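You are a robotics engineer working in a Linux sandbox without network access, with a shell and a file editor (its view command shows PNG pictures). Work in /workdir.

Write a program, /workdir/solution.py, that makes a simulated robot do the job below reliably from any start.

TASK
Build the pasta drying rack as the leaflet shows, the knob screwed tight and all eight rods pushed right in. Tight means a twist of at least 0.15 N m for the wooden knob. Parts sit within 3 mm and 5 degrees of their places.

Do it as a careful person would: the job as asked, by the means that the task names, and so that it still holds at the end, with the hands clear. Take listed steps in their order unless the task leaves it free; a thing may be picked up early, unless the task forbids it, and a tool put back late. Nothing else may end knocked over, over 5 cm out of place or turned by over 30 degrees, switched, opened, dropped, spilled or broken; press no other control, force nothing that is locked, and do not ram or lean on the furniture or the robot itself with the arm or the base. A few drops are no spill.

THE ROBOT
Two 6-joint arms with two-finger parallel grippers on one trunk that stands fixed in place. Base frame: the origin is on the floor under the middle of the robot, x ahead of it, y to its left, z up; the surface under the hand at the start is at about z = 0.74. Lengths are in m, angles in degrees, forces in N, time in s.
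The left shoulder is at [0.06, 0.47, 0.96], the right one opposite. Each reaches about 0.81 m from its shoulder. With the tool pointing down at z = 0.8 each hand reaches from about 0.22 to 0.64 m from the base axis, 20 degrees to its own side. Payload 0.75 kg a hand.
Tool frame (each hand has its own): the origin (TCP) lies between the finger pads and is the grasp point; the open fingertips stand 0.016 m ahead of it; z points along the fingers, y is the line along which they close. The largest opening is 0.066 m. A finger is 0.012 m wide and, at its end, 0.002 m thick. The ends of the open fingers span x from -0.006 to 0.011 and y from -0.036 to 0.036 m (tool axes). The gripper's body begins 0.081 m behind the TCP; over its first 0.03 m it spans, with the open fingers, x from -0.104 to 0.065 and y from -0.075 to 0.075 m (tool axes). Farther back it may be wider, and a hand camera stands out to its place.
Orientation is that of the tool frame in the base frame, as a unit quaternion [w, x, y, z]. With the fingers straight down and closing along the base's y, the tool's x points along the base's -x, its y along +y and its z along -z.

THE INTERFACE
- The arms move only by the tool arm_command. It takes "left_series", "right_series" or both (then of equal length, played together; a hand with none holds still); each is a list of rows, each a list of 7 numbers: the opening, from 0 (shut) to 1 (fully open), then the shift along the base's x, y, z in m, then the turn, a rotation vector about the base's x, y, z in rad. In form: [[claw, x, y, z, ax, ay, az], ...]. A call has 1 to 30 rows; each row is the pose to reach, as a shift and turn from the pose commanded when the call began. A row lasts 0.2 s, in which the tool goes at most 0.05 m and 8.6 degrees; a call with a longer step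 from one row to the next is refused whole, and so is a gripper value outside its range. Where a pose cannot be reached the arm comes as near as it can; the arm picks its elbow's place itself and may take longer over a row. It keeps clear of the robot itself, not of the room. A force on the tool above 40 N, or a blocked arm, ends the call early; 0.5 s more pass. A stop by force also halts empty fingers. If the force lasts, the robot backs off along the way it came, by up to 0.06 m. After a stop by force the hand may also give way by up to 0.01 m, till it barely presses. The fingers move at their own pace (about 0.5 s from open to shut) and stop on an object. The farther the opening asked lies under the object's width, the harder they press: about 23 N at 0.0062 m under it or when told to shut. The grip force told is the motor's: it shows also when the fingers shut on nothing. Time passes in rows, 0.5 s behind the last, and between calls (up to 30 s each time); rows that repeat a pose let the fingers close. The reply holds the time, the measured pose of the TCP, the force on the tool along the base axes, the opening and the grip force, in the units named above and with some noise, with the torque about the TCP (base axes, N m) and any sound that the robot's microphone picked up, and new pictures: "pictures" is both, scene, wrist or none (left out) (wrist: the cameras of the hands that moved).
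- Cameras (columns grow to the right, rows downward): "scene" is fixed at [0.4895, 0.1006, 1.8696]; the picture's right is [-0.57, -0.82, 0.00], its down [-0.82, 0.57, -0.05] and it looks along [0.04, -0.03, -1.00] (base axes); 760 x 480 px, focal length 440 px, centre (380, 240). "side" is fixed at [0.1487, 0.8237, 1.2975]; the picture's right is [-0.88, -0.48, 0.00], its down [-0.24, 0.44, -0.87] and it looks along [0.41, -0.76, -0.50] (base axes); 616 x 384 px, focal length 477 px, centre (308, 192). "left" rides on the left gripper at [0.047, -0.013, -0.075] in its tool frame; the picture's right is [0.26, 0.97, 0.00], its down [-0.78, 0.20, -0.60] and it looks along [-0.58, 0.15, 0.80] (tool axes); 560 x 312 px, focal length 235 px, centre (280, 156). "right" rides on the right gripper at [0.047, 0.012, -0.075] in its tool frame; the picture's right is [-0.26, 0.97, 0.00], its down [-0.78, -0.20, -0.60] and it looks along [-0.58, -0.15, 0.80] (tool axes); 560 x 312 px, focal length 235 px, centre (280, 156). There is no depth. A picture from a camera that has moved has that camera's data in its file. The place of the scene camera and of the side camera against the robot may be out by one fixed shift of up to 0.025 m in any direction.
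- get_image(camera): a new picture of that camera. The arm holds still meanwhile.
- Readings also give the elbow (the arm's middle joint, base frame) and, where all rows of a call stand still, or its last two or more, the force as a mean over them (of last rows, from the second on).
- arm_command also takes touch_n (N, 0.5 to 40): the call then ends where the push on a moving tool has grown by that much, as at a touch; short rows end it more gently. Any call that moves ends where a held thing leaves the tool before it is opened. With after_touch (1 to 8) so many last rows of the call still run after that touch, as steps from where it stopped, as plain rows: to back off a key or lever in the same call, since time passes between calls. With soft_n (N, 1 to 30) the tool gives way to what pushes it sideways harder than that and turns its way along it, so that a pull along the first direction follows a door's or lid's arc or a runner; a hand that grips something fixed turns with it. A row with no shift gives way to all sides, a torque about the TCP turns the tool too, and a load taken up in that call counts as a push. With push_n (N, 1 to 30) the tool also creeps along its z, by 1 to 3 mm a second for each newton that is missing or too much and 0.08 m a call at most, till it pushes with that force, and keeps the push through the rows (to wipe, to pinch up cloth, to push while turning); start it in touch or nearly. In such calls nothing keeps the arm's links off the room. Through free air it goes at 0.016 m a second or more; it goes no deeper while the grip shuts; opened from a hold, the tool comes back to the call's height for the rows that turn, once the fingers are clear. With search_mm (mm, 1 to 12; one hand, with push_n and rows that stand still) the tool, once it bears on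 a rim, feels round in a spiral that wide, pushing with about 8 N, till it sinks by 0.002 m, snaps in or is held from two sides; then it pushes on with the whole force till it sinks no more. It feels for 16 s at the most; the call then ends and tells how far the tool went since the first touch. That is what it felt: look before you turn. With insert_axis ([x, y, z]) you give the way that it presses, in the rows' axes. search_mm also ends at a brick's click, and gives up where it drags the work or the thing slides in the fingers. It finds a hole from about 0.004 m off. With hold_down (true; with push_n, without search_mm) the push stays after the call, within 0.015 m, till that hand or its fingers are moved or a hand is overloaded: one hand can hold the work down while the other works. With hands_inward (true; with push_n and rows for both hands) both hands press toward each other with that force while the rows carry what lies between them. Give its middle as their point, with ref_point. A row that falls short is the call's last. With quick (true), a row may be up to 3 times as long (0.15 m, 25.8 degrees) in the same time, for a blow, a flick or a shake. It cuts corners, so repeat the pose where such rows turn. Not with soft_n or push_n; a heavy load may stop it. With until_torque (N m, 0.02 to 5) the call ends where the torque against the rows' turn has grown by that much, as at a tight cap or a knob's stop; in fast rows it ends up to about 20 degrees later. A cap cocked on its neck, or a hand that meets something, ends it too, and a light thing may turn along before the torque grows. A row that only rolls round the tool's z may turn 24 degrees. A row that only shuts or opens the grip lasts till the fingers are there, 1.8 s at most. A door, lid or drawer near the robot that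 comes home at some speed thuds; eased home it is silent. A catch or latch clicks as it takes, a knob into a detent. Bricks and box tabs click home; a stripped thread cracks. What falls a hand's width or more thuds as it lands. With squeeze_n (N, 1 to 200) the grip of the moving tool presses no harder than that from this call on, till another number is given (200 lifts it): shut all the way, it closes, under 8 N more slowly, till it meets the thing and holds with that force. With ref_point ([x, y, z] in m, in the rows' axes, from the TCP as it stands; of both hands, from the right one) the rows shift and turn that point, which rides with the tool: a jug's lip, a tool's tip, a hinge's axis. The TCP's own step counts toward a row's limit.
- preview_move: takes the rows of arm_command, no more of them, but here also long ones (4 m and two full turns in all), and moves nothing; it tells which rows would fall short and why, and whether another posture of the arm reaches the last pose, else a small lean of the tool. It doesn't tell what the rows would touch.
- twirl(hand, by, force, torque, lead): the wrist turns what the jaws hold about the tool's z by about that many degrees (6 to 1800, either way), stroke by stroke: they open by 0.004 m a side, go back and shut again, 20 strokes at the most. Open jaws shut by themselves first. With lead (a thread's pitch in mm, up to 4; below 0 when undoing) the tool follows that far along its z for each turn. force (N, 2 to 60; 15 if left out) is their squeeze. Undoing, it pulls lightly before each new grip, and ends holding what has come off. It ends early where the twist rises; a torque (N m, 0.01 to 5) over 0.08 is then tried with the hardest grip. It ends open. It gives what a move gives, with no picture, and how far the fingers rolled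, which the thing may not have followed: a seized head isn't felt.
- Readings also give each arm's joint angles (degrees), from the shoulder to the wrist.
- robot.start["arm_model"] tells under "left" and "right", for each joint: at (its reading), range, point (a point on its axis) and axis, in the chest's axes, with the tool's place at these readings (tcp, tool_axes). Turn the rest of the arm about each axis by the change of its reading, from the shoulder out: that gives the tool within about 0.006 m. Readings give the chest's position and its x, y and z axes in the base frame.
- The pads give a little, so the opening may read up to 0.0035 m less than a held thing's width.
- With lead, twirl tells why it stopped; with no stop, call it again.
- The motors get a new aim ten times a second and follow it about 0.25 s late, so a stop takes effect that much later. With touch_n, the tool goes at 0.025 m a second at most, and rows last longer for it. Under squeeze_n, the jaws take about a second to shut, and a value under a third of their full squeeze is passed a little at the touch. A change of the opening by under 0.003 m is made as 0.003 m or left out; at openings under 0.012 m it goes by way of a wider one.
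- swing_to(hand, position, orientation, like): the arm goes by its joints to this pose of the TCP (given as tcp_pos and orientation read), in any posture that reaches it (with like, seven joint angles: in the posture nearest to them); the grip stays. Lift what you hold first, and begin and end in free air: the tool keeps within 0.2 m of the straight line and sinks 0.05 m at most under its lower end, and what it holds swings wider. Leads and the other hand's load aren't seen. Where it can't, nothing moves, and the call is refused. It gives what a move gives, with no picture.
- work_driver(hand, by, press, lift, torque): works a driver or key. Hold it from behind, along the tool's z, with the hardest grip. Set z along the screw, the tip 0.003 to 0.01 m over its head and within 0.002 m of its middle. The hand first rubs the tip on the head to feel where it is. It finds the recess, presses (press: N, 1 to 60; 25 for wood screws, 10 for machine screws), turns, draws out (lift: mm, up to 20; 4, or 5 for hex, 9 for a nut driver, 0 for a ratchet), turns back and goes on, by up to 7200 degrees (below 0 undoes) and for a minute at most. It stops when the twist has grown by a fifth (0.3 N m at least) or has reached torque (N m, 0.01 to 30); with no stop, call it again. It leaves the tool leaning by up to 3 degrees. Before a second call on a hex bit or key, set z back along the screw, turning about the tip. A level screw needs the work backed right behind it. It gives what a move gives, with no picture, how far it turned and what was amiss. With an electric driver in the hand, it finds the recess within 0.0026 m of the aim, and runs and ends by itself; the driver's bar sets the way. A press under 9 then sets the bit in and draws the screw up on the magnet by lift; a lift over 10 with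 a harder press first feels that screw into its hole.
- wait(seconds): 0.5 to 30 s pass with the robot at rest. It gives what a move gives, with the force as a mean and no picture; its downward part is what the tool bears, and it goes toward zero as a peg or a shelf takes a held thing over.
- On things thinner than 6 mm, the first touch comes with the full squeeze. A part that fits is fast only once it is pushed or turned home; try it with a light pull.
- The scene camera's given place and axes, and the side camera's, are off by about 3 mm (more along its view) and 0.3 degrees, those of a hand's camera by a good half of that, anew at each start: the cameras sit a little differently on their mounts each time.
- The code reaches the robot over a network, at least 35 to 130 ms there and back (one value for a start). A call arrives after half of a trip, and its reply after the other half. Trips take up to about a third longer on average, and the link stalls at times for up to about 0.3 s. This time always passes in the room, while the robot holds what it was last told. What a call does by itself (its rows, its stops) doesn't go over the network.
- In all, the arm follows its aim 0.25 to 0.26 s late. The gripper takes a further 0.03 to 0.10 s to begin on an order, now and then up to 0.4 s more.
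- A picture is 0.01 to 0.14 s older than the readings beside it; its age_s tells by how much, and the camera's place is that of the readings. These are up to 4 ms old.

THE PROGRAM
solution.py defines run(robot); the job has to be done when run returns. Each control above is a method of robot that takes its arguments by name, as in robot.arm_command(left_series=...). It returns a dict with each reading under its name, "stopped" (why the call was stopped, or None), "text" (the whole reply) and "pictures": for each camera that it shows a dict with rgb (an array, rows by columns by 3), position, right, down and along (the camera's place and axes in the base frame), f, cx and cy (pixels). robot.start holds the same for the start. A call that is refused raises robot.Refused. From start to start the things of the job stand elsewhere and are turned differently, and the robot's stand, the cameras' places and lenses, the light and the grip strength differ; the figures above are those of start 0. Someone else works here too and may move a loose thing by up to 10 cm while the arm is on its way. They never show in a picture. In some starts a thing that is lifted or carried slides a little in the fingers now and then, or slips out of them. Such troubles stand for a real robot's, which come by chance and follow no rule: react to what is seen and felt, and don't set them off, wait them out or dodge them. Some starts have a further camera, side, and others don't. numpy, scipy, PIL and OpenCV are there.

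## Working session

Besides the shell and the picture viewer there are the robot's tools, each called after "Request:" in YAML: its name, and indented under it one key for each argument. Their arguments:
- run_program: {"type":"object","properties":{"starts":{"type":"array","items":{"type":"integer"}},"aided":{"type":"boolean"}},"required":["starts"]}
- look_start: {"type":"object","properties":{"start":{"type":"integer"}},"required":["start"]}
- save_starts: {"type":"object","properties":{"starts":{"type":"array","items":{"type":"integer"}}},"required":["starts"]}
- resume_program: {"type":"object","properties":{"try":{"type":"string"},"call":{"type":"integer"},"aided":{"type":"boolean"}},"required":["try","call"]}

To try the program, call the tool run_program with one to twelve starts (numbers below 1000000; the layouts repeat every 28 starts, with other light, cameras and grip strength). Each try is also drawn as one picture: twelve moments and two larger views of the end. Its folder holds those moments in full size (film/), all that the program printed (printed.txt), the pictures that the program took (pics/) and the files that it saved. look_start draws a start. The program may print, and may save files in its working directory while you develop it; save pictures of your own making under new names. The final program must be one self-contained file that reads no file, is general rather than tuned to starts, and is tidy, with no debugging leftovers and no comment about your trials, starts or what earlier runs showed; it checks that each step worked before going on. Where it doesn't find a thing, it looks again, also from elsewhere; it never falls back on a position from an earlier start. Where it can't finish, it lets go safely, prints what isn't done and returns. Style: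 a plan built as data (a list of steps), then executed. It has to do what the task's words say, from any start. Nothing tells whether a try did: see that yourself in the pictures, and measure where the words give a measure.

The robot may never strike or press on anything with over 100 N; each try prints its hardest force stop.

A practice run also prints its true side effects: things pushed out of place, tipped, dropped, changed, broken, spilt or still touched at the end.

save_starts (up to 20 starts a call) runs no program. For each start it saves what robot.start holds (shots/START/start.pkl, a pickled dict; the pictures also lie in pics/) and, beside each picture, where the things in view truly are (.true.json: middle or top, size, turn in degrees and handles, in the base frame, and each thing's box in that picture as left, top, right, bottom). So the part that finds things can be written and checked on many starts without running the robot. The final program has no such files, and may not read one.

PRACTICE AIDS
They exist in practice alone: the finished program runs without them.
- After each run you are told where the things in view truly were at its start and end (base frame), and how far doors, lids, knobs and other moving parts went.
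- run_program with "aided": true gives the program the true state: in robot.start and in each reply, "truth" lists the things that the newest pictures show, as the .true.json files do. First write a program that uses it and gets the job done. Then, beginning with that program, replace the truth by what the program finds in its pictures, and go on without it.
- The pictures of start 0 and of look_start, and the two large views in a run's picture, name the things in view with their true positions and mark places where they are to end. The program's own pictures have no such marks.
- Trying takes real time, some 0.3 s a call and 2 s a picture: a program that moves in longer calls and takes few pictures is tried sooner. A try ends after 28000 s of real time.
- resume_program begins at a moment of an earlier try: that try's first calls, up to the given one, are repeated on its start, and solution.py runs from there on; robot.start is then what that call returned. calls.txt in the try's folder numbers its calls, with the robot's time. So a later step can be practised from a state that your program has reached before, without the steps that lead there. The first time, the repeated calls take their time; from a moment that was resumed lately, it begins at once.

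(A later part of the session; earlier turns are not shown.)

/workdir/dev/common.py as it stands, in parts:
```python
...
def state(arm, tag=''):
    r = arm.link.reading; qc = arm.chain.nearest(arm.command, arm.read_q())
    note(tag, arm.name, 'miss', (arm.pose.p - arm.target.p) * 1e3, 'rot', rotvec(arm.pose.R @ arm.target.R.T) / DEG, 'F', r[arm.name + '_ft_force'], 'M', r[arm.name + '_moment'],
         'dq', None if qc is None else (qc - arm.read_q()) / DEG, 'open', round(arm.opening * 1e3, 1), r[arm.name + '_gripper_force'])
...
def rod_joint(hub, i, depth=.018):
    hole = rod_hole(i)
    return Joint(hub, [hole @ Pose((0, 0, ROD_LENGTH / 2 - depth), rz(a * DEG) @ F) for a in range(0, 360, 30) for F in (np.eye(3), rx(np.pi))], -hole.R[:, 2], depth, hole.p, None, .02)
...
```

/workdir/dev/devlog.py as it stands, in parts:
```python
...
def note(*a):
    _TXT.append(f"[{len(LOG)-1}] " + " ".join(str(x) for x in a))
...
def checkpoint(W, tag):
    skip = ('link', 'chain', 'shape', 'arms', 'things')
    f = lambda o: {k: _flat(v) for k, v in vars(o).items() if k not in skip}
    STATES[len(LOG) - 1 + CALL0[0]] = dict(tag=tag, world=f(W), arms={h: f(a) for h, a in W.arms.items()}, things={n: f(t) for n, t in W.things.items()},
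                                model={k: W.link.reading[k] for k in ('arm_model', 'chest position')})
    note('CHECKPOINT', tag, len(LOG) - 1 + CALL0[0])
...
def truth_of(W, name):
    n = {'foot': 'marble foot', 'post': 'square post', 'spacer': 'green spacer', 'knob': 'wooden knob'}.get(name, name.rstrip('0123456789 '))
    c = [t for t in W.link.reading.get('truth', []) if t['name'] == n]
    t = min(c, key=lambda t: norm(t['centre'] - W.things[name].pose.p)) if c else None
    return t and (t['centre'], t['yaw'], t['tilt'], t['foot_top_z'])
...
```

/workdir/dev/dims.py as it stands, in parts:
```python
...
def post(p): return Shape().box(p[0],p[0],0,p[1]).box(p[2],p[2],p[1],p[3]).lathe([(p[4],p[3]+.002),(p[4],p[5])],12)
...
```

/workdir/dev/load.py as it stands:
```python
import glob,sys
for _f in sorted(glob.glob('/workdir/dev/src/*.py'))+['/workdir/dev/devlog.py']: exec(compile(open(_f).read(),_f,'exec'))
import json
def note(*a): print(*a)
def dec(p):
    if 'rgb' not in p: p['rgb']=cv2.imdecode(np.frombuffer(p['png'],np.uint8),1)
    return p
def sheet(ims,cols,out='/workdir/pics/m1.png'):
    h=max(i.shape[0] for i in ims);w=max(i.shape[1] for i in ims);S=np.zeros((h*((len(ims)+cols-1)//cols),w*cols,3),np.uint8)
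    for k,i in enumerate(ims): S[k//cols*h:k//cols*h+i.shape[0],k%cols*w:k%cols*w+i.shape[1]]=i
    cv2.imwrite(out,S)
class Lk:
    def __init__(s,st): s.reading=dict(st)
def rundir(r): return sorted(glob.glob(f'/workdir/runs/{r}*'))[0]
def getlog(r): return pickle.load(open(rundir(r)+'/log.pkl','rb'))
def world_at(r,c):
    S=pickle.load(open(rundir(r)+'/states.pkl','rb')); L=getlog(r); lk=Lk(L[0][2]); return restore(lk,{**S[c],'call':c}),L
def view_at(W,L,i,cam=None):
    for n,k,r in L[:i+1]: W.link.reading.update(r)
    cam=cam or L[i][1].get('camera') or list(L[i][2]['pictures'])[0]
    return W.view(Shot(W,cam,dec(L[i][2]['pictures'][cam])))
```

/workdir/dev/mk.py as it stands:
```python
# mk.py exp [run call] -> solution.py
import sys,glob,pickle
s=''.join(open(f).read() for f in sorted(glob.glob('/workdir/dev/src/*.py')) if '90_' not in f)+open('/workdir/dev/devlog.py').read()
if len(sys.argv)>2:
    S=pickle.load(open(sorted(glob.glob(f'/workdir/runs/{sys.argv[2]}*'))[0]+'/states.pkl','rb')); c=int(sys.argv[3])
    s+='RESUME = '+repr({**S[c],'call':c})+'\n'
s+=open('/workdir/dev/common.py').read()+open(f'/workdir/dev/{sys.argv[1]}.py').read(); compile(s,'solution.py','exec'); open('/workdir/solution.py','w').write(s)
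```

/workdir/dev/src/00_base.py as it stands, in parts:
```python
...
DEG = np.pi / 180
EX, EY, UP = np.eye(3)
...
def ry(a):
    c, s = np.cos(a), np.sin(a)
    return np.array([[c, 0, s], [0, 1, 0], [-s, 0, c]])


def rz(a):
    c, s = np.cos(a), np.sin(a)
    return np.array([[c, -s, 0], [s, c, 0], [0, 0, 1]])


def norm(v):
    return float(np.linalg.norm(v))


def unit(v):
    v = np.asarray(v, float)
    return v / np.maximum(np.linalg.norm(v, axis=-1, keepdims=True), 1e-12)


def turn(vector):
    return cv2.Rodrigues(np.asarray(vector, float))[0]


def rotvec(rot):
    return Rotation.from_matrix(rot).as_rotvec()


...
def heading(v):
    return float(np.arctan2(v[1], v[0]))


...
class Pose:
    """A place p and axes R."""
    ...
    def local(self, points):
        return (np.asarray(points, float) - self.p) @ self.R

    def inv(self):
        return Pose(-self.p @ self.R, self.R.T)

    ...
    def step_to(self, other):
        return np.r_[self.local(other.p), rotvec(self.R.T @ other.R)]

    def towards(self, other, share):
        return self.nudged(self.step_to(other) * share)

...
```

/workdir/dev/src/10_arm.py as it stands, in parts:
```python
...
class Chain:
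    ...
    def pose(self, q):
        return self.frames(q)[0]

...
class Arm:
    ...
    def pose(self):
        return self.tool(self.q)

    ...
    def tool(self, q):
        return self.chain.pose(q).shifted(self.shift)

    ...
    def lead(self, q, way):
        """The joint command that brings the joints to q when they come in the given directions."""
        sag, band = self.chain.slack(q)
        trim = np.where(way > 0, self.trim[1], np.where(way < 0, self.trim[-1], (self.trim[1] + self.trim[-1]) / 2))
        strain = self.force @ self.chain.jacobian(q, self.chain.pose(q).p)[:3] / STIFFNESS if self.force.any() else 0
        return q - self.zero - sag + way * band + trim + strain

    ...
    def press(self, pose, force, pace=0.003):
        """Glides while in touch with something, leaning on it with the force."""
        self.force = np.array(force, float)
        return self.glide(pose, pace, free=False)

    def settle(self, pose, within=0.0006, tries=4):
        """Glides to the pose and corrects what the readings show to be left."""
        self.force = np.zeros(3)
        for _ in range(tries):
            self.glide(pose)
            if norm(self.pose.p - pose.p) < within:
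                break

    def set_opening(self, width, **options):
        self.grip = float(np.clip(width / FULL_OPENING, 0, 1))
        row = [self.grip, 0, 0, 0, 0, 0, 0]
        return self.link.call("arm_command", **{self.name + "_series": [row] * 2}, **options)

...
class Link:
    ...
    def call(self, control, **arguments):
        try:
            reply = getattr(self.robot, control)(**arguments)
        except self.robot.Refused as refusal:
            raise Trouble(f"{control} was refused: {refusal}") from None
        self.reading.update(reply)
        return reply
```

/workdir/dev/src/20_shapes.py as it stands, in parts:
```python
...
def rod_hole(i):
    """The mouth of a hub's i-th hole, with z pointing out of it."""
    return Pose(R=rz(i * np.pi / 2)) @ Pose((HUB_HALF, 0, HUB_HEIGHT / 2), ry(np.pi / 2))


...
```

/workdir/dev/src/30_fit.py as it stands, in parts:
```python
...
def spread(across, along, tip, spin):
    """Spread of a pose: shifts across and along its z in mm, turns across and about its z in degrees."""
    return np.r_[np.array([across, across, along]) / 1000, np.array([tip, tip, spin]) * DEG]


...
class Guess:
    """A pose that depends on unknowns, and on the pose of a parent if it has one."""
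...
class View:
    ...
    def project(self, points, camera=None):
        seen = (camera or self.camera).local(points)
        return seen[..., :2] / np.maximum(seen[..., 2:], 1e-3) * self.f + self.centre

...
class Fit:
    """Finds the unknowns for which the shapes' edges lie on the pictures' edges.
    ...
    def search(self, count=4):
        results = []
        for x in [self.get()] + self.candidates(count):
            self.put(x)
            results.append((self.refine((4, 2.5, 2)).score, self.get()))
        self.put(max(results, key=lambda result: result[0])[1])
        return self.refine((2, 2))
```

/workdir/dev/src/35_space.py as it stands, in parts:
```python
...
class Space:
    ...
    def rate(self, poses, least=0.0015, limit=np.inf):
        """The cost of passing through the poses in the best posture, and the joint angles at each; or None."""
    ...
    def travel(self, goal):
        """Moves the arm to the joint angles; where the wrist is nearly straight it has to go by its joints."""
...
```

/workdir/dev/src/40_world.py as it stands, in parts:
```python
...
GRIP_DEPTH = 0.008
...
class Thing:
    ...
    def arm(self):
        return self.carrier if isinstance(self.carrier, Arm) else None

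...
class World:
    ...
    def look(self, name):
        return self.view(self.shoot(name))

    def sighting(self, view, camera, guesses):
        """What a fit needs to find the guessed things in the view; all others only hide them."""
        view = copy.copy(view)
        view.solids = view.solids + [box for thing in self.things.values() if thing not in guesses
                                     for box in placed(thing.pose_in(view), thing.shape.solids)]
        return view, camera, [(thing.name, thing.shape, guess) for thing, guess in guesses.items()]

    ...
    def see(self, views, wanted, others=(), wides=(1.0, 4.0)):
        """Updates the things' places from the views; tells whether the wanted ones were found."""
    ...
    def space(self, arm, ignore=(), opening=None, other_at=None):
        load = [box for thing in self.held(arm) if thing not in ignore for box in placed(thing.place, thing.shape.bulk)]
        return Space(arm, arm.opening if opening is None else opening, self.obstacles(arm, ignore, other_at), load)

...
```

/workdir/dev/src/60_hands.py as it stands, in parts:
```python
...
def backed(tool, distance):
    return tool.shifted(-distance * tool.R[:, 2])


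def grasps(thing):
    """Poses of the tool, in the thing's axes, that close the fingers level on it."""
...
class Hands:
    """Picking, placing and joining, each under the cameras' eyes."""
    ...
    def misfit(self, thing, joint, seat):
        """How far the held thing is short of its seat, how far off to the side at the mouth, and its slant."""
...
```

View /workdir/pics/m1.png

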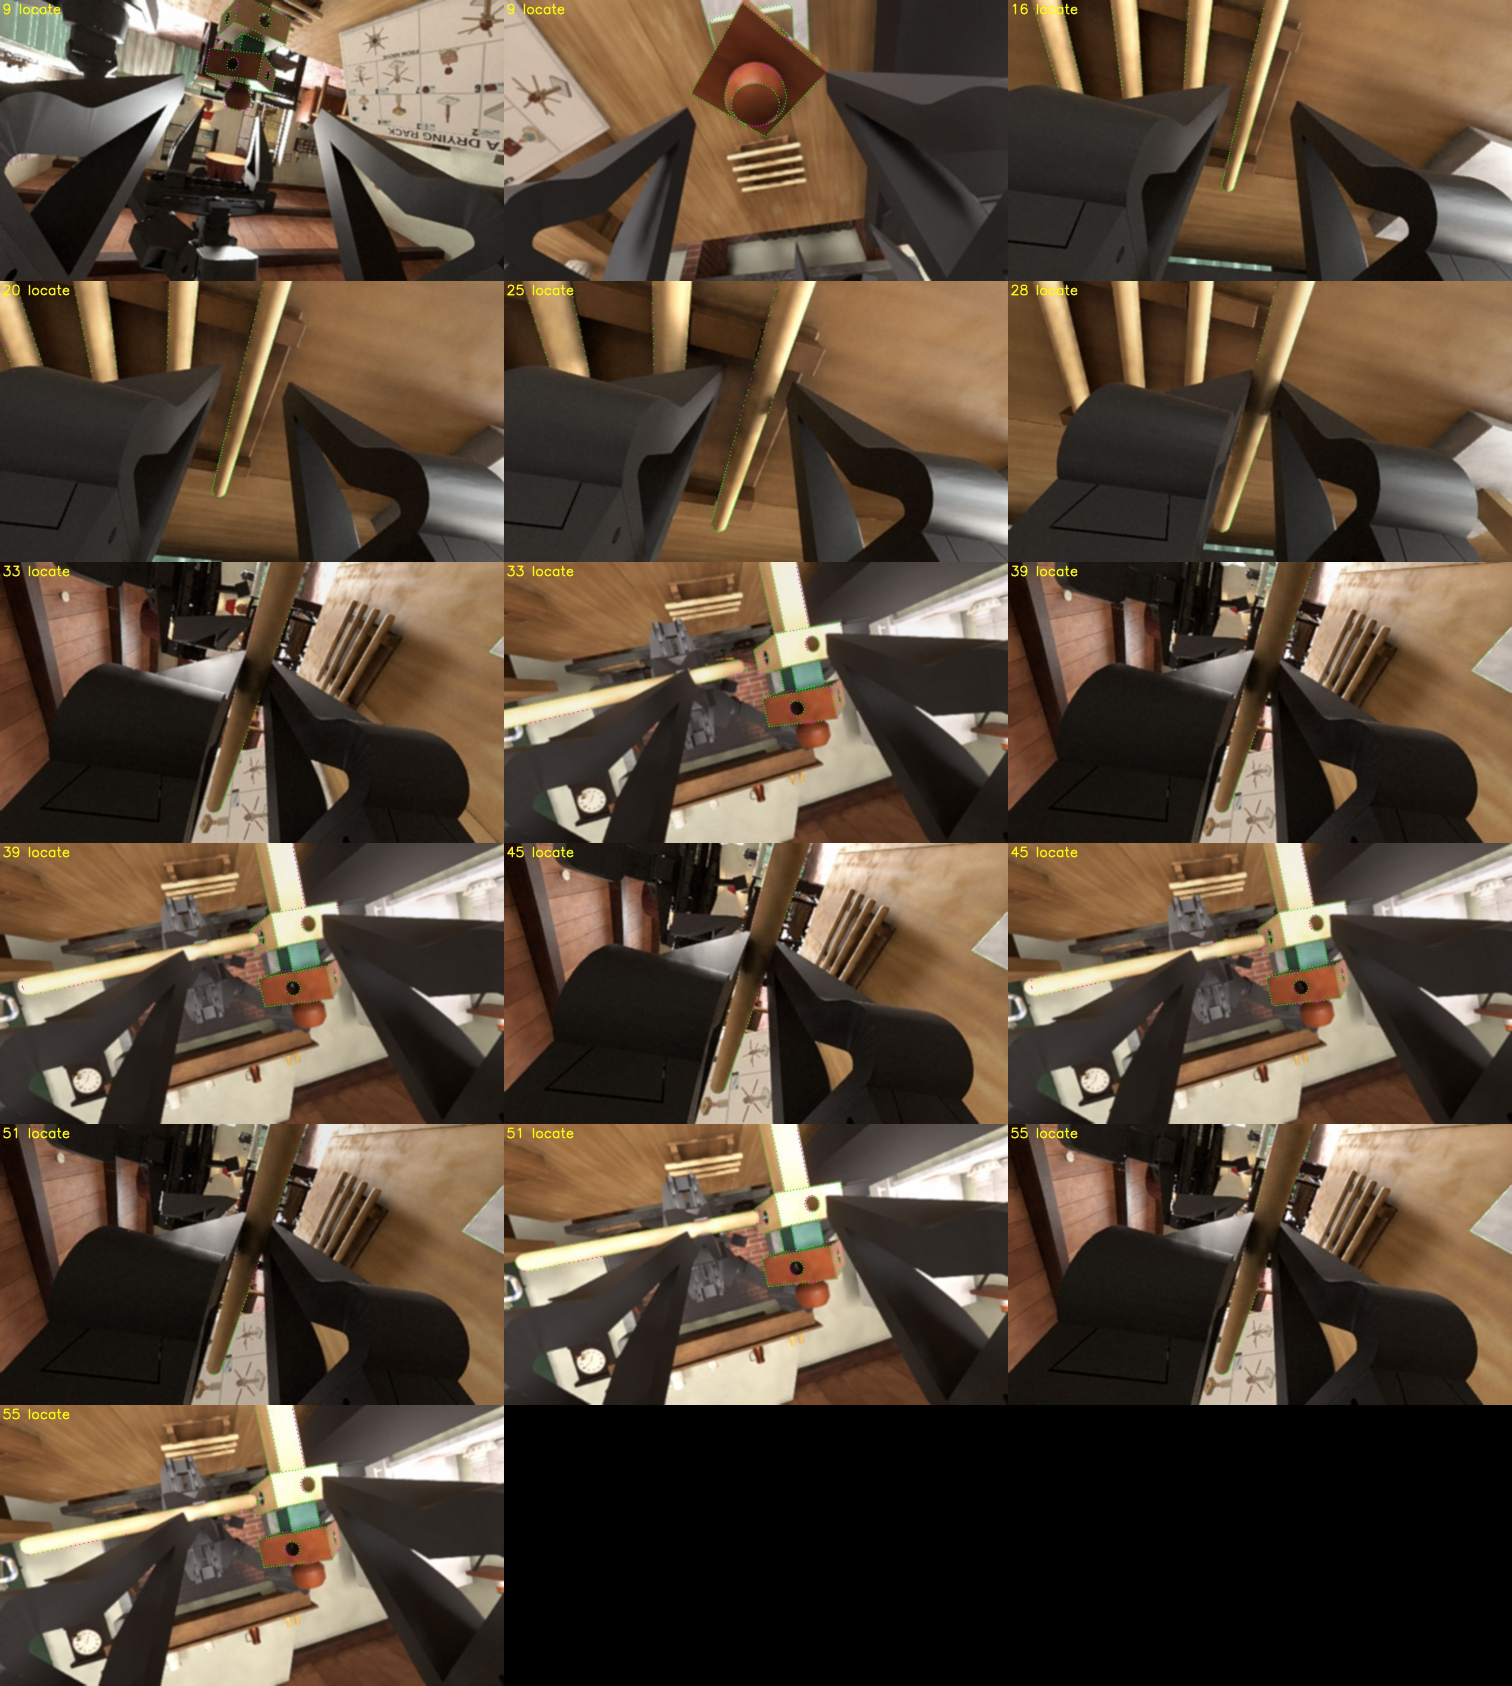

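```bash
cd /workdir
cat > dev/e17.py <<'EOF'
def experiment(W):
    L, R = W.arms['left'], W.arms['right']; T = W.things; post = T['post']; H = Hands(W); arm = L
    hub = T['pale hub']; i = max(range(4), key=lambda i: (hub.pose @ rod_hole(i)).R[0, 2]); J = rod_joint(hub, i); t = T['rod 4']
    seat = min(J.seats, key=lambda s: norm((hub.pose @ s).step_to(t.pose)))
    def rep(tag):
        r = W.link.reading; text = [l for l in r['text'].split('\n') if not l.startswith(('left', 'chest', 'right', 'time'))]
        W.look('right'); a, b = truth_of(W, t.name), truth_of(W, 'pale hub')
        note(tag, np.array(H.misfit(t, J, seat)) * (1e3, 1e3, 1 / DEG) - (J.depth * 1e3, 0, 0), 'in', round(115 - 1e3 * norm(np.subtract(a[0], b[0])[:2]), 1), b, truth_of(W, 'foot'), text); state(arm)
    for s in (-.015, -.018, -.021, -.024, -.027, -.030):
        arm.press(J.tool(seat, t.place.inv(), J.depth + s), (0, 0, 0), .002); rep(s)
        if truth_of(W, 'pale hub')[2] > 1: break
EOF
python3 dev/mk.py e17 022 405
```

```text
(no output)
```

Request:
resume_program:
  try: "022_start10"
  call: 405
  aided: true

```text
start 10: the program ran to its end; ended at 839 s after 8 calls; force stops 0; side effects: sp rod3 is still touched; picture: runs/023_start10/film.png
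truly, at the start (base frame, m): marble foot middle [0.506, 0.003, 0.752], turned 2.0 degrees; square post middle [0.716, 0.16, 0.886], turned -76.0 degrees; pale hub middle [0.534, -0.144, 0.753], turned 9.0 degrees; green spacer middle [0.626, -0.103, 0.751], turned -174.0 degrees; dark hub middle [0.579, 0.181, 0.753], turned 166.0 degrees; rod middle [0.407, 0.342, 0.76], turned -91.0 degrees; rod middle [0.406, 0.302, 0.76], turned -91.0 degrees; rod middle [0.405, 0.262, 0.76], turned -91.0 degrees; rod middle [0.404, 0.222, 0.76], turned -91.0 degrees; rod middle [0.488, -0.27, 0.76], turned -94.0 degrees; rod middle [0.485, -0.31, 0.76], turned -94.0 degrees; rod middle [0.482, -0.35, 0.76], turned -94.0 degrees; rod middle [0.479, -0.39, 0.76], turned -94.0 degrees; wooden knob middle [0.63, -0.369, 0.755], turned -165.0 degrees; rod rest middle [0.406, 0.282, 0.749], turned -91.0 degrees; rod rest middle [0.483, -0.33, 0.749], turned -94.0 degrees
truly, at the end (base frame, m): marble foot middle [0.345, -0.04, 0.752], turned -5.0 degrees; square post middle [0.342, -0.04, 0.88], turned 175.0 degrees; pale hub middle [0.34, -0.04, 0.942], turned -96.0 degrees; green spacer middle [0.339, -0.04, 0.966], turned 174.0 degrees; dark hub middle [0.338, -0.04, 0.99], turned 130.0 degrees; rod middle [0.407, 0.343, 0.76], turned -91.0 degrees; rod middle [0.406, 0.303, 0.76], turned -91.0 degrees; rod middle [0.405, 0.263, 0.76], turned -91.0 degrees; rod middle [0.437, -0.05, 0.943], turned -71.0 degrees; rod middle [0.488, -0.27, 0.76], turned -94.0 degrees; rod middle [0.485, -0.31, 0.76], turned -94.0 degrees; rod middle [0.482, -0.35, 0.76], turned -94.0 degrees; rod middle [0.479, -0.39, 0.76], turned -94.0 degrees; wooden knob middle [0.337, -0.04, 1.019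], turned 112.0 degrees; rod rest middle [0.483, -0.33, 0.749], turned -94.0 degrees; rod rest middle [0.405, 0.284, 0.749], turned -91.0 degrees
```

```bash
cd /workdir; cut -c1-250 runs/023_start10/notes.txt | head -60
```

```text
[2] -0.015 [-14.57   0.8    0.35] in 14.4 ([0.345, -0.04, 0.942], -97.0, 0, [0.929, 0.955]) ([0.345, -0.04, 0.752], -5.0, 0, [0.74, 0.764]) []
[2]  left miss [ 0.49  1.03 -0.31] rot [-0.03  0.06  0.35] F [1.8, -1.5, -2.2] M [-0.08, 0.04, -0.03] dq [ 0.04 -1.42 -0.97  0.1   0.1   0.17] open 10.5 33.1
[4] -0.018 [-16.59   0.69   0.38] in 16.4 ([0.345, -0.04, 0.942], -97.0, 0, [0.929, 0.955]) ([0.345, -0.04, 0.752], -5.0, 0, [0.74, 0.764]) []
[4]  left miss [ 1.46  0.67 -0.61] rot [0.01 0.3  0.24] F [9.0, -6.9, -2.2] M [0.07, 0.07, -0.06] dq [ 0.1  -1.64 -0.55  0.33  0.06 -0.33] open 10.5 33.2
[6] -0.021 [-20.84   1.19   0.35] in 16.6 ([0.341, -0.04, 0.942], -96.0, 1, [0.929, 0.956]) ([0.345, -0.04, 0.752], -5.0, 0, [0.74, 0.764]) []
[6]  left miss [0.25 1.32 0.49] rot [-0.03  0.11  0.33] F [1.2, -0.1, -2.5] M [-0.07, 0.05, -0.08] dq [ 0.05 -1.26 -1.08  0.14  0.08  0.07] open 10.5 32.8
[8] -0.024 [-22.38   1.09   0.25] in 17.5 ([0.34, -0.04, 0.942], -96.0, 2, [0.928, 0.956]) ([0.345, -0.04, 0.752], -5.0, 0, [0.74, 0.764]) []
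[8]  left miss [1.66 0.65 0.92] rot [-0.05  0.01  0.25] F [7.5, -4.9, -3.3] M [-0.07, 0.0, -0.18] dq [ 0.11 -1.47 -0.52  0.39  0.1  -0.22] open 10.5 33.0
[8] real 21 cpu 1 sim 838.9
```

```bash
cd /workdir; cat >> dev/common.py <<'EOF'
def both(W, pushes, rows=4):
    series = {}
    for arm, force in pushes:
        arm.force = np.array(force, float); goal = arm.chain.pose(arm.lead(arm.aim, np.zeros(6))); c = arm.command
        ps = [c.towards(goal, (i + 1) / rows) for i in range(rows)] + [goal] * 2
        series[arm.name + '_series'] = np.array([[arm.grip, *(p.p - c.p), *rotvec(p.R @ c.R.T)] for p in ps]).tolist(); arm.command = goal
    return W.link.call('arm_command', **series)
EOF
cat > dev/e17.py <<'EOF'
def experiment(W):
    L, R = W.arms['left'], W.arms['right']; T = W.things; post = T['post']; H = Hands(W); arm = L
    hub = T['pale hub']; i = max(range(4), key=lambda i: (hub.pose @ rod_hole(i)).R[0, 2]); J = rod_joint(hub, i); t = T['rod 4']
    seat = min(J.seats, key=lambda s: norm((hub.pose @ s).step_to(t.pose)))
    def rep(tag):
        r = W.link.reading; text = [l for l in r['text'].split('\n') if not l.startswith(('left', 'chest', 'right', 'time'))]
        W.look('left'); a, b = truth_of(W, t.name), truth_of(W, 'pale hub')
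        if not b: W.look('scene'); a, b = truth_of(W, t.name), truth_of(W, 'pale hub')
        note(tag, np.array(H.misfit(t, J, seat)) * (1e3, 1e3, 1 / DEG) - (J.depth * 1e3, 0, 0), 'in', a and b and round(115 - 1e3 * norm(np.subtract(a[0], b[0])[:2]), 1), b, text); state(arm); state(R)
    arm.press(J.tool(seat, t.place.inv(), J.depth - .016), (0, 0, 0), .002)
    sp = W.space(R, [post], .05); best = None
    for g in grasps(post):
        if abs(g((0, 0, GRIP_DEPTH))[2] - .115) < .002:
            P = post.pose @ g; r = sp.rate([backed(P, .05), P])
            if r and (not best or r[0] < best[0]): best = r[0], r[1], P
    note('brace', best[0], best[2].p, best[2].R); R.set_opening(.05); W.travel(R, best[1][0]); R.settle(backed(best[2], .02)); W.see([W.look('right')], [post], [hub]); R.settle(best[2]); R.set_opening(0); checkpoint(W, 'braced')
    for f in (3, 6, 9, 12, 15, 19, 24):
        both(W, [(L, f * J.inward), (R, -f * J.inward)]); rep(f)
    both(W, [(L, 0 * J.inward), (R, -0 * J.inward)]); rep(0); checkpoint(W, 'pushed')
    for f in (3, 6, 9, 12, 16):
        both(W, [(L, -f * J.inward), (R, f * J.inward)]); rep(-f)
EOF
python3 dev/mk.py e17 022 405
```

```text
(no output)
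```

Request:
resume_program:
  try: "022_start10"
  call: 405
  aided: true

```text
start 10: the program ran to its end; ended at 881 s after 40 calls; force stops 0; side effects: sp post is still touched; sp rod3 is still touched; picture: runs/024_start10/film.png
truly, at the start (base frame, m): marble foot middle [0.506, 0.003, 0.752], turned 2.0 degrees; square post middle [0.716, 0.16, 0.886], turned -76.0 degrees; pale hub middle [0.534, -0.144, 0.753], turned 9.0 degrees; green spacer middle [0.626, -0.103, 0.751], turned -174.0 degrees; dark hub middle [0.579, 0.181, 0.753], turned 166.0 degrees; rod middle [0.407, 0.342, 0.76], turned -91.0 degrees; rod middle [0.406, 0.302, 0.76], turned -91.0 degrees; rod middle [0.405, 0.262, 0.76], turned -91.0 degrees; rod middle [0.404, 0.222, 0.76], turned -91.0 degrees; rod middle [0.488, -0.27, 0.76], turned -94.0 degrees; rod middle [0.485, -0.31, 0.76], turned -94.0 degrees; rod middle [0.482, -0.35, 0.76], turned -94.0 degrees; rod middle [0.479, -0.39, 0.76], turned -94.0 degrees; wooden knob middle [0.63, -0.369, 0.755], turned -165.0 degrees; rod rest middle [0.406, 0.282, 0.749], turned -91.0 degrees; rod rest middle [0.483, -0.33, 0.749], turned -94.0 degrees
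truly, at the end (base frame, m): marble foot middle [0.342, -0.039, 0.752], turned -4.0 degrees; square post middle [0.338, -0.038, 0.881], turned 176.0 degrees; pale hub middle [0.336, -0.037, 0.943], turned -95.0 degrees; green spacer middle [0.335, -0.036, 0.966], turned 175.0 degrees; dark hub middle [0.334, -0.036, 0.99], turned 130.0 degrees; rod middle [0.407, 0.343, 0.76], turned -91.0 degrees; rod middle [0.406, 0.303, 0.76], turned -91.0 degrees; rod middle [0.405, 0.263, 0.76], turned -91.0 degrees; rod middle [0.476, -0.034, 0.948], turned -30.0 degrees; rod middle [0.488, -0.27, 0.76], turned -94.0 degrees; rod middle [0.485, -0.31, 0.76], turned -94.0 degrees; rod middle [0.482, -0.35, 0.76], turned -94.0 degrees; rod middle [0.479, -0.39, 0.76], turned -94.0 degrees; wooden knob middle [0.334, -0.036, 1.019], turned 112.0 degrees; rod rest middle [0.483, -0.33, 0.749], turned -94.0 degrees; rod rest middle [0.405, 0.284, 0.749], turned -91.0 degrees
```

```bash
cd /workdir; cut -c1-200 runs/024_start10/notes.txt | head -60
```

```text
[1] brace 0.0 [ 0.35 -0.05  0.88] [[-0.01 -1.    0.1 ]
 [-0.17  0.1   0.98]
 [-0.98 -0.01 -0.17]]
[9] locate ['right'] 1.0 {'post': (0.71, 59, [-0.0, -0.0, 0.0, 0.1, -0.2, 0.0]), 'pale hub': (0.86, 151, [-0.1, -0.1, -0.0, -0.3, 0.6, -0.2]), 'foot': (0, 0, [-0.0, -0.5, 0.4, 0.0, 0.0, -0.8])}
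[14] CHECKPOINT braced 419
[16] 3 [-18.62   0.47   1.1 ] in 17.5 ([0.344, -0.042, 0.942], -96.0, 1, [0.929, 0.956]) []
[16]  left miss [-1.93 -0.5   0.84] rot [ 0.19 -0.16 -0.09] F [2.1, 2.3, -0.3] M [-0.02, 0.0, -0.21] dq [ 0.32 -1.22 -0.78  0.3   0.41 -0.1 ] open 10.5 32.9
[16]  right miss [ 1.05 -0.51  1.17] rot [ 0.03  0.08 -0.07] F [-3.7, -3.3, 0.2] M [0.18, 0.04, -0.11] dq [-0.26 -1.13 -0.44  0.59 -0.04 -0.15] open 23.1 32.9
[18] 6 [-18.98   0.52   0.93] in 17.4 ([0.344, -0.041, 0.942], -96.0, 1, [0.929, 0.956]) []
[18]  left miss [-2.26 -0.4   0.86] rot [ 0.25 -0.08 -0.24] F [3.9, 0.7, -1.8] M [0.14, -0.02, 0.22] dq [ 0.83 -1.2  -0.65  0.17  0.52 -0.3 ] open 10.5 33.5
[18]  right miss [ 0.86 -0.43  1.19] rot [-0.01 -0.03  0.09] F [-7.3, -1.2, -0.5] M [0.23, -0.08, -0.01] dq [-0.73 -1.17 -0.5   1.2   0.05 -0.15] open 23.1 32.9
[20] 9 [-18.89   0.54   1.17] in 17.4 ([0.344, -0.041, 0.942], -96.0, 1, [0.929, 0.956]) []
[20]  left miss [-2.18 -0.38  1.19] rot [ 0.21 -0.4  -0.22] F [3.6, 3.2, 0.2] M [0.05, 0.01, 0.03] dq [ 1.34 -1.15 -0.57 -0.13  0.74  0.  ] open 10.5 33.3
[20]  right miss [ 0.86 -0.43  1.19] rot [-0.01 -0.03  0.09] F [-11.1, -3.9, 0.3] M [-0.11, 0.08, -0.14] dq [-1.22 -1.2  -0.61  1.6   0.15 -0.15] open 23.1 32.7
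[22] 12 [-18.99   0.64   1.26] in 16.3 ([0.343, -0.041, 0.942], -96.0, 1, [0.929, 0.956]) []
[22]  left miss [-2.26 -0.29  1.38] rot [ 0.08 -0.52 -0.23] F [7.5, 2.9, -1.5] M [0.2, -0.05, 0.26] dq [ 1.84 -1.15 -0.51 -0.52  0.83  0.2 ] open 10.5 33.3
[22]  right miss [ 0.86 -0.34  1.19] rot [-0.02 -0.13  0.11] F [-14.6, -3.4, -0.4] M [0.04, 0.06, -0.04] dq [-1.72 -1.24 -0.71  1.99  0.24 -0.05] open 23.1 32.9
[24] 15 [-19.42   0.71   1.19] in 16.3 ([0.343, -0.041, 0.942], -96.0, 1, [0.929, 0.956]) []
[24]  left miss [-2.67 -0.19  1.38] rot [ 0.05 -0.47 -0.29] F [13.6, -0.6, -1.7] M [-0.06, 0.01, -0.03] dq [ 2.33 -1.13 -0.48 -0.84  0.93  0.2 ] open 10.5 32.6
[24]  right miss [ 0.76 -0.34  1.09] rot [-0.04 -0.22  0.14] F [-13.2, 0.0, -0.1] M [0.04, 0.03, 0.22] dq [-2.22 -1.29 -0.83  2.4   0.34  0.05] open 23.1 33.2
[26] 19 [-19.61   0.88   1.01] in 17.3 ([0.343, -0.041, 0.942], -96.0, 1, [0.929, 0.956]) []
[26]  left miss [-2.86 -0.21  1.37] rot [ 0.07 -0.27 -0.32] F [16.7, 0.9, -0.7] M [0.05, -0.02, 0.03] dq [ 2.99 -1.11 -0.38 -1.24  1.18  0.  ] open 10.5 32.8
[26]  right miss [ 0.54 -0.47  1.12] rot [-0.07 -0.2   0.13] F [-20.6, -0.7, 0.8] M [-0.23, 0.0, -0.22] dq [-2.89 -1.28 -1.05  2.92  0.44  0.05] open 23.1 33.1
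[28] 24 [-21.45   0.89   0.63] in 16.1 ([0.343, -0.041, 0.942], -96.0, 1, [0.929, 0.956]) []
[28]  left miss [-4.75 -0.9   1.09] rot [ 0.16 -0.06 -0.66] F [19.0, 1.0, -1.3] M [-0.05, 0.09, 0.28] dq [ 3.69 -1.09 -0.24 -1.53  1.39 -0.3 ] open 10.5 33.2
[28]  right miss [ 0.65 -0.55  1.08] rot [-0.05 -0.19  0.12] F [-25.0, -2.8, 0.3] M [0.25, 0.02, 0.15] dq [-3.69 -1.36 -1.24  3.58  0.63  0.05] open 23.1 32.8
[30] 0 [-20.82   1.25   1.2 ] in 16.1 ([0.344, -0.041, 0.942], -97.0, 1, [0.929, 0.956]) []
[30]  left miss [-4.24 -1.59  1.06] rot [ 0.07 -0.59 -0.47] F [-1.8, 1.8, -2.0] M [-0.01, -0.07, -0.24] dq [-0.37 -1.24 -0.86  0.69  0.03  0.3 ] open 10.5 32.8
[30]  right miss [ 1.25 -0.29  1.39] rot [ 0.05  0.08 -0.02] F [0.9, -0.7, -0.5] M [-0.19, 0.12, 0.08] dq [ 0.25 -1.11 -0.23  0.29 -0.15 -0.25] open 23.1 33.1
[30] CHECKPOINT pushed 435
[32] -3 [-17.04   1.45   1.39] in 10.4 ([0.342, -0.04, 0.943], -96.0, 1, [0.929, 0.956]) []
[32]  left miss [-0.24  0.56  1.76] rot [-0.07 -0.44  0.03] F [-5.2, 2.6, -1.8] M [-0.03, -0.03, 0.07] dq [-0.49 -1.27 -0.87  0.81 -0.17  0.2 ] open 10.5 33.3
[32]  right miss [-0.39  1.08  1.58] rot [ 0.04 -0.64  0.25] F [3.1, 1.0, -0.1] M [0.18, -0.2, -0.02] dq [ 0.46 -1.07 -0.13 -0.29 -0.23  0.55] open 23.1 33.0
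[34] -6 [-12.64   3.3    1.94] in 3.6 ([0.34, -0.038, 0.943], -96.0, 2, [0.929, 0.957]) []
[34]  left miss [4.33 2.5  2.36] rot [-0.22 -0.45  0.68] F [-9.4, 3.9, -1.7] M [-0.14, -0.08, 0.03] dq [-0.62 -1.33 -0.83  0.8  -0.22  0.3 ] open 10.5 32.8
[34]  right miss [-1.77  1.99  1.87] rot [ 0.03 -1.15  0.52] F [4.4, 1.3, 0.4] M [-0.35, -0.27, -0.09] dq [ 0.77 -1.01 -0.02 -0.68 -0.31  1.05] open 23.1 32.9
[36] -9 [-2.96  8.59  3.21] in -7.1 ([0.339, -0.038, 0.943], -96.0, 2, [0.928, 0.957]) []
[36]  left miss [14.5   7.81  3.41] rot [-0.31 -0.12  2.16] F [-4.6, 2.5, -0.2] M [-0.11, -0.05, -0.18] dq [-0.24 -1.32 -0.82  0.6  -0.03  0.1 ] open 10.5 32.7
[36]  right miss [-2.19  2.24  1.88] rot [ 0.   -1.19  0.63] F [7.3, -0.8, -0.1] M [-0.08, -0.35, -0.25] dq [ 1.22 -0.97  0.11 -1.   -0.42  1.05] open 23.1 32.7
[38] -12 [ 3.34 12.34  3.98] in -14.0 ([0.339, -0.038, 0.943], -96.0, 2, [0.928, 0.957]) []
[38]  left miss [21.07 10.91  5.23] rot [-0.44  0.24  2.98] F [-4.0, 3.7, -0.4] M [-0.07, 0.0, -0.12] dq [-0.17 -1.32 -0.64  0.71 -0.03 -0.4 ] open 10.5 32.8
[38]  right miss [-2.28  2.25  1.88] rot [-0.01 -1.29  0.66] F [10.6, -2.1, 0.4] M [0.07, -0.21, -0.15] dq [ 1.71 -0.93  0.22 -1.4  -0.51  1.15] open 23.1 32.6
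[40] -16 [10.57 16.18  5.15] in -25.0 ([0.336, -0.037, 0.943], -95.0, 2, [0.928, 0.957]) []
[40]  left miss [28.63 15.06  5.58] rot [-0.46  0.28  4.15] F [1.0, -0.9, -2.4] M [-0.06, -0.04, -0.15] dq [-0.19 -1.31 -0.73  0.71  0.11 -0.3 ] open 10.5 33.2
[40]  right miss [-5.36  3.41  1.72] rot [-0.03 -1.21  1.13] F [15.1, -0.6, 1.1] M [0.26, -0.35, 0.08] dq [ 2.08 -0.85  0.29 -1.72 -0.56  1.05] open 23.1 33.3
[40] real 169 cpu 3 sim 880.9
```

```bash
cd /workdir
cat > dev/e18.py <<'EOF'
def eye_at(W, arm, point, d, dist, gap=.006):
    sp = W.space(arm); m = W.mounts[arm.name]; best = None
    for spin in range(0, 360, 20):
        for row in (-.3, -.1):
            a = unit(m.R @ (0, row, 1)); b = -unit(d); R0 = turn(unit(np.cross(a, b)) * np.arccos(a @ b)); Rt = turn(b * spin * DEG) @ R0
            r = sp.rate([Pose(point + unit(d) * dist - Rt @ m.p, Rt)], gap)
            if r and (not best or r[0] < best[0]): best = r
    if not best: note('no eye', d, dist); return False
    W.travel(arm, best[1][0]); arm.settle(arm.target, .001, 2); W.look(arm.name); note('eye', d, dist); checkpoint(W, 'eye'); return True
def experiment(W):
    L, R = W.arms['left'], W.arms['right']; T = W.things; hub = T['pale hub']
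    i = min(range(4), key=lambda i: (hub.pose @ rod_hole(i)).R[1, 2]); P = hub.pose @ rod_hole(i); note('hole', i)
    for a, e in ((0, 0), (12, 0), (22, 0), (0, 15)):
        d = rz(a * DEG) @ P.R[:, 2] + np.tan(e * DEG) * UP
        any(eye_at(W, R, P.p, d, dist) for dist in (.085, .1, .115, .13))
    LP = Pose((.696, -.132, .74), rz(-5 * DEG) @ ry(35 * DEG))
    for y, z in ((-.05, .14), (-.15, .14), (-.1, .05)):
        any(eye_at(W, R, LP((0, y, z)), -LP.R[:, 0], dist, .015) for dist in (.13, .16, .2))
EOF
python3 dev/mk.py e18 022 348
```

```text
(no output)
```

Request:
resume_program:
  try: "022_start10"
  call: 348
  aided: true

```text
start 10: the program ran to its end; ended at 832 s after 37 calls; force stops 0; side effects: none; picture: runs/025_start10/film.png
truly, at the start (base frame, m): marble foot middle [0.506, 0.003, 0.752], turned 2.0 degrees; square post middle [0.716, 0.16, 0.886], turned -76.0 degrees; pale hub middle [0.534, -0.144, 0.753], turned 9.0 degrees; green spacer middle [0.626, -0.103, 0.751], turned -174.0 degrees; dark hub middle [0.579, 0.181, 0.753], turned 166.0 degrees; rod middle [0.407, 0.342, 0.76], turned -91.0 degrees; rod middle [0.406, 0.302, 0.76], turned -91.0 degrees; rod middle [0.405, 0.262, 0.76], turned -91.0 degrees; rod middle [0.404, 0.222, 0.76], turned -91.0 degrees; rod middle [0.488, -0.27, 0.76], turned -94.0 degrees; rod middle [0.485, -0.31, 0.76], turned -94.0 degrees; rod middle [0.482, -0.35, 0.76], turned -94.0 degrees; rod middle [0.479, -0.39, 0.76], turned -94.0 degrees; wooden knob middle [0.63, -0.369, 0.755], turned -165.0 degrees; rod rest middle [0.406, 0.282, 0.749], turned -91.0 degrees; rod rest middle [0.483, -0.33, 0.749], turned -94.0 degrees
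truly, at the end (base frame, m): marble foot middle [0.345, -0.04, 0.752], turned -5.0 degrees; square post middle [0.345, -0.04, 0.88], turned 174.0 degrees; pale hub middle [0.345, -0.04, 0.942], turned -97.0 degrees; green spacer middle [0.345, -0.04, 0.966], turned 173.0 degrees; dark hub middle [0.345, -0.04, 0.99], turned 129.0 degrees; rod middle [0.407, 0.342, 0.76], turned -91.0 degrees; rod middle [0.406, 0.302, 0.76], turned -91.0 degrees; rod middle [0.405, 0.262, 0.76], turned -91.0 degrees; rod middle [0.404, 0.222, 0.76], turned -91.0 degrees; rod middle [0.488, -0.27, 0.76], turned -94.0 degrees; rod middle [0.485, -0.31, 0.76], turned -94.0 degrees; rod middle [0.482, -0.35, 0.76], turned -94.0 degrees; rod middle [0.479, -0.39, 0.76], turned -94.0 degrees; wooden knob middle [0.345, -0.04, 1.018], turned 111.0 degrees; pasta rack leaflet middle [0.792, -0.14, 0.873], turned -95.0 degrees; rod rest middle [0.483, -0.33, 0.749], turned -94.0 degrees
```

```bash
cd /workdir; cut -c1-200 runs/025_start10/notes.txt | head -40; cat > dev/t5.py <<'EOF'
from load import *
S=pickle.load(open(rundir('025')+'/states.pkl','rb')); ims=[]; big=[]
for c in S:
    W,L=world_at('025',c); v=view_at(W,L,c-348); hub=W.things['pale hub']; i=min(range(4), key=lambda i: (hub.pose @ rod_hole(i)).R[1, 2]); P=hub.pose@rod_hole(i)
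    im=dec(L[c-348][2]['pictures']['right'])['rgb'][...,::-1]
    if len(ims)<4:
        u=v.project(P.p); x,y=u.round().astype(int); crop=cv2.resize(im[y-26:y+26,x-26:x+26],None,fx=7,fy=7,interpolation=cv2.INTER_CUBIC); crop=(255*(crop/255)**.55).astype(np.uint8); ims.append(crop); print(P.local(v.camera.p)*1e3)
    else: big.append(cv2.resize(im[::-1,::-1],None,fx=1.3,fy=1.3))
sheet(ims,4); A=cv2.imread('/workdir/pics/m1.png'); sheet(big,2); B=cv2.imread('/workdir/pics/m1.png'); cv2.imwrite('/workdir/pics/m1.png',np.vstack([A,B[:,:A.shape[1]]]))
EOF
python3 dev/t5.py
```

```text
[0] hole 0
[0] no eye [-0.11 -0.99  0.01] 0.085
[0] no eye [-0.11 -0.99  0.01] 0.1
[7] eye [-0.11 -0.99  0.01] 0.115
[7] CHECKPOINT eye 355
[7] no eye [ 0.1  -1.    0.01] 0.085
[7] no eye [ 0.1  -1.    0.01] 0.1
[14] eye [ 0.1  -1.    0.01] 0.115
[14] CHECKPOINT eye 362
[14] no eye [ 0.27 -0.96  0.01] 0.085
[19] eye [ 0.27 -0.96  0.01] 0.1
[19] CHECKPOINT eye 367
[19] no eye [-0.11 -0.99  0.27] 0.085
[19] no eye [-0.11 -0.99  0.27] 0.1
[24] eye [-0.11 -0.99  0.27] 0.115
[24] CHECKPOINT eye 372
[24] no eye [-0.82  0.07  0.57] 0.13
[29] eye [-0.82  0.07  0.57] 0.16
[29] CHECKPOINT eye 377
[29] no eye [-0.82  0.07  0.57] 0.13
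[33] eye [-0.82  0.07  0.57] 0.16
[33] CHECKPOINT eye 381
[33] no eye [-0.82  0.07  0.57] 0.13
[37] eye [-0.82  0.07  0.57] 0.16
[37] CHECKPOINT eye 385
[37] real 123 cpu 3 sim 832.2
[  0.29  -1.69 114.93]
[  0.35  23.11 113.16]
[ 0.07 36.44 92.83]
[-29.48  -0.44 111.41]
```

View /workdir/pics/m1.png

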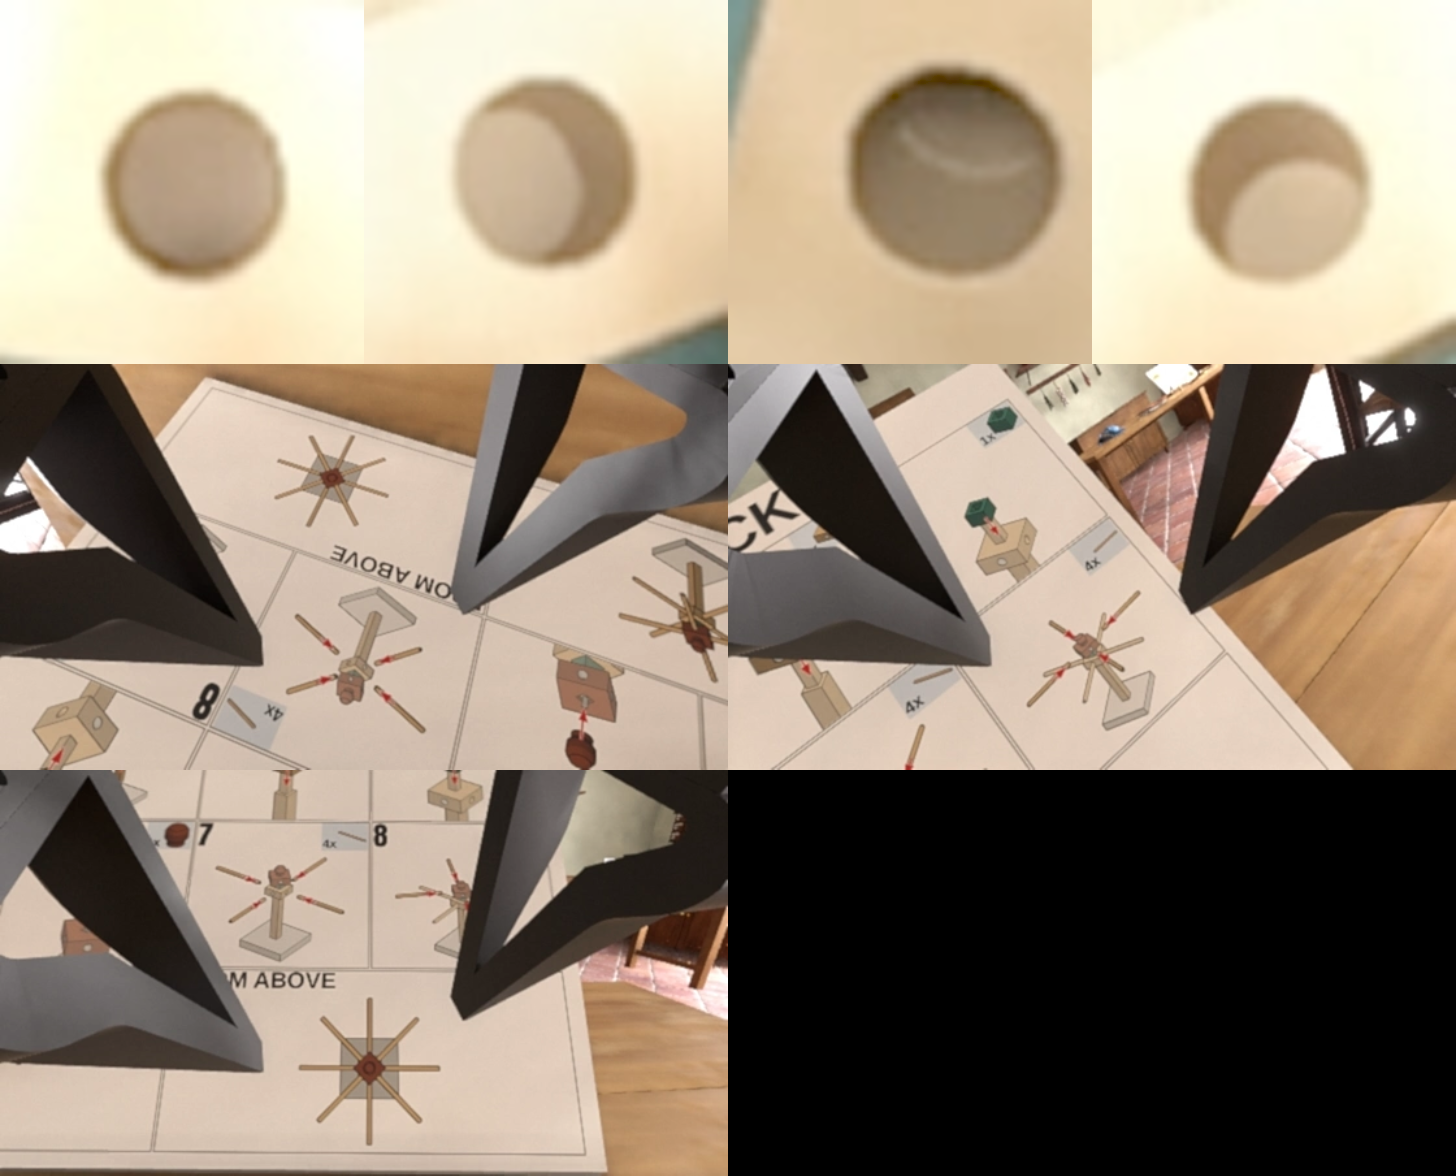

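```bash
cd /workdir; cat > dev/t5.py <<'EOF'
from load import *
S=list(pickle.load(open(rundir('025')+'/states.pkl','rb')))[:4]
for c in S:
    W,L=world_at('025',c); v=view_at(W,L,c-348); hub=W.things['pale hub']; i=min(range(4), key=lambda i: (hub.pose @ rod_hole(i)).R[1, 2])
    things=[hub,W.things['dark hub'],W.things['spacer']]; cam=Guess(v.camera,spread(2,2,.5,.5)); f=Fit([W.sighting(v,cam,{t:Guess(t.pose,spread(.3,.3,.5,1)) for t in things})]).search(); v.camera=cam.pose()
    P=f.sightings[0][2][0][2].pose()@rod_hole(i); e=P.local(v.camera.p); a0=heading(-e)
    def score(r,d,angles):
        pts=P(np.c_[r*np.cos(angles),r*np.sin(angles),-d+0*angles]); px=v.project(pts); n=unit(px-v.project(P((0,0,-d))))
        g=lambda u: cv2.remap(v.image,u[None,:,0].astype(np.float32),u[None,:,1].astype(np.float32),cv2.INTER_CUBIC)[0]
        return np.linalg.norm(g(px+.5*n)-g(px-.5*n),axis=1).mean()
    rs=np.arange(5.5,7.5,.05); r=rs[np.argmax([score(r/1e3,0,np.linspace(0,6.28,60)) for r in rs])]
    ds=np.arange(9,26,.25); sc=[score(r/1e3,d/1e3,a0+np.linspace(-.5,.5,15)) for d in ds]
    print(e*1e3,'r',r,'depth',ds[np.argmax(sc)],np.round(sc[::4],0))
EOF
python3 dev/t5.py
```

```text
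[ -0.21  -1.88 115.23] r 6.099999999999998 depth 9.0 [60. 51. 42. 33. 25. 19. 12.  7.  6.  7. 10. 13. 15. 17. 18. 18. 18.]
[ -0.92  22.62 113.81] r 6.249999999999997 depth 19.0 [ 2.  2.  2.  2.  2.  4. 10. 18. 26. 32. 34. 31. 26. 19. 13.  8.  4.]
[-1.43 34.35 93.87] r 6.149999999999998 depth 19.25 [ 1.  1.  1.  1.  1.  2.  8. 12.  9.  4. 12. 11.  7.  5.  6.  7.  8.]
[-29.53   0.13 111.82] r 6.149999999999998 depth 17.0 [ 2.  2.  3.  3.  2. 12. 27. 40. 47. 43. 32. 18.  7.  2.  3.  3.  2.]
```

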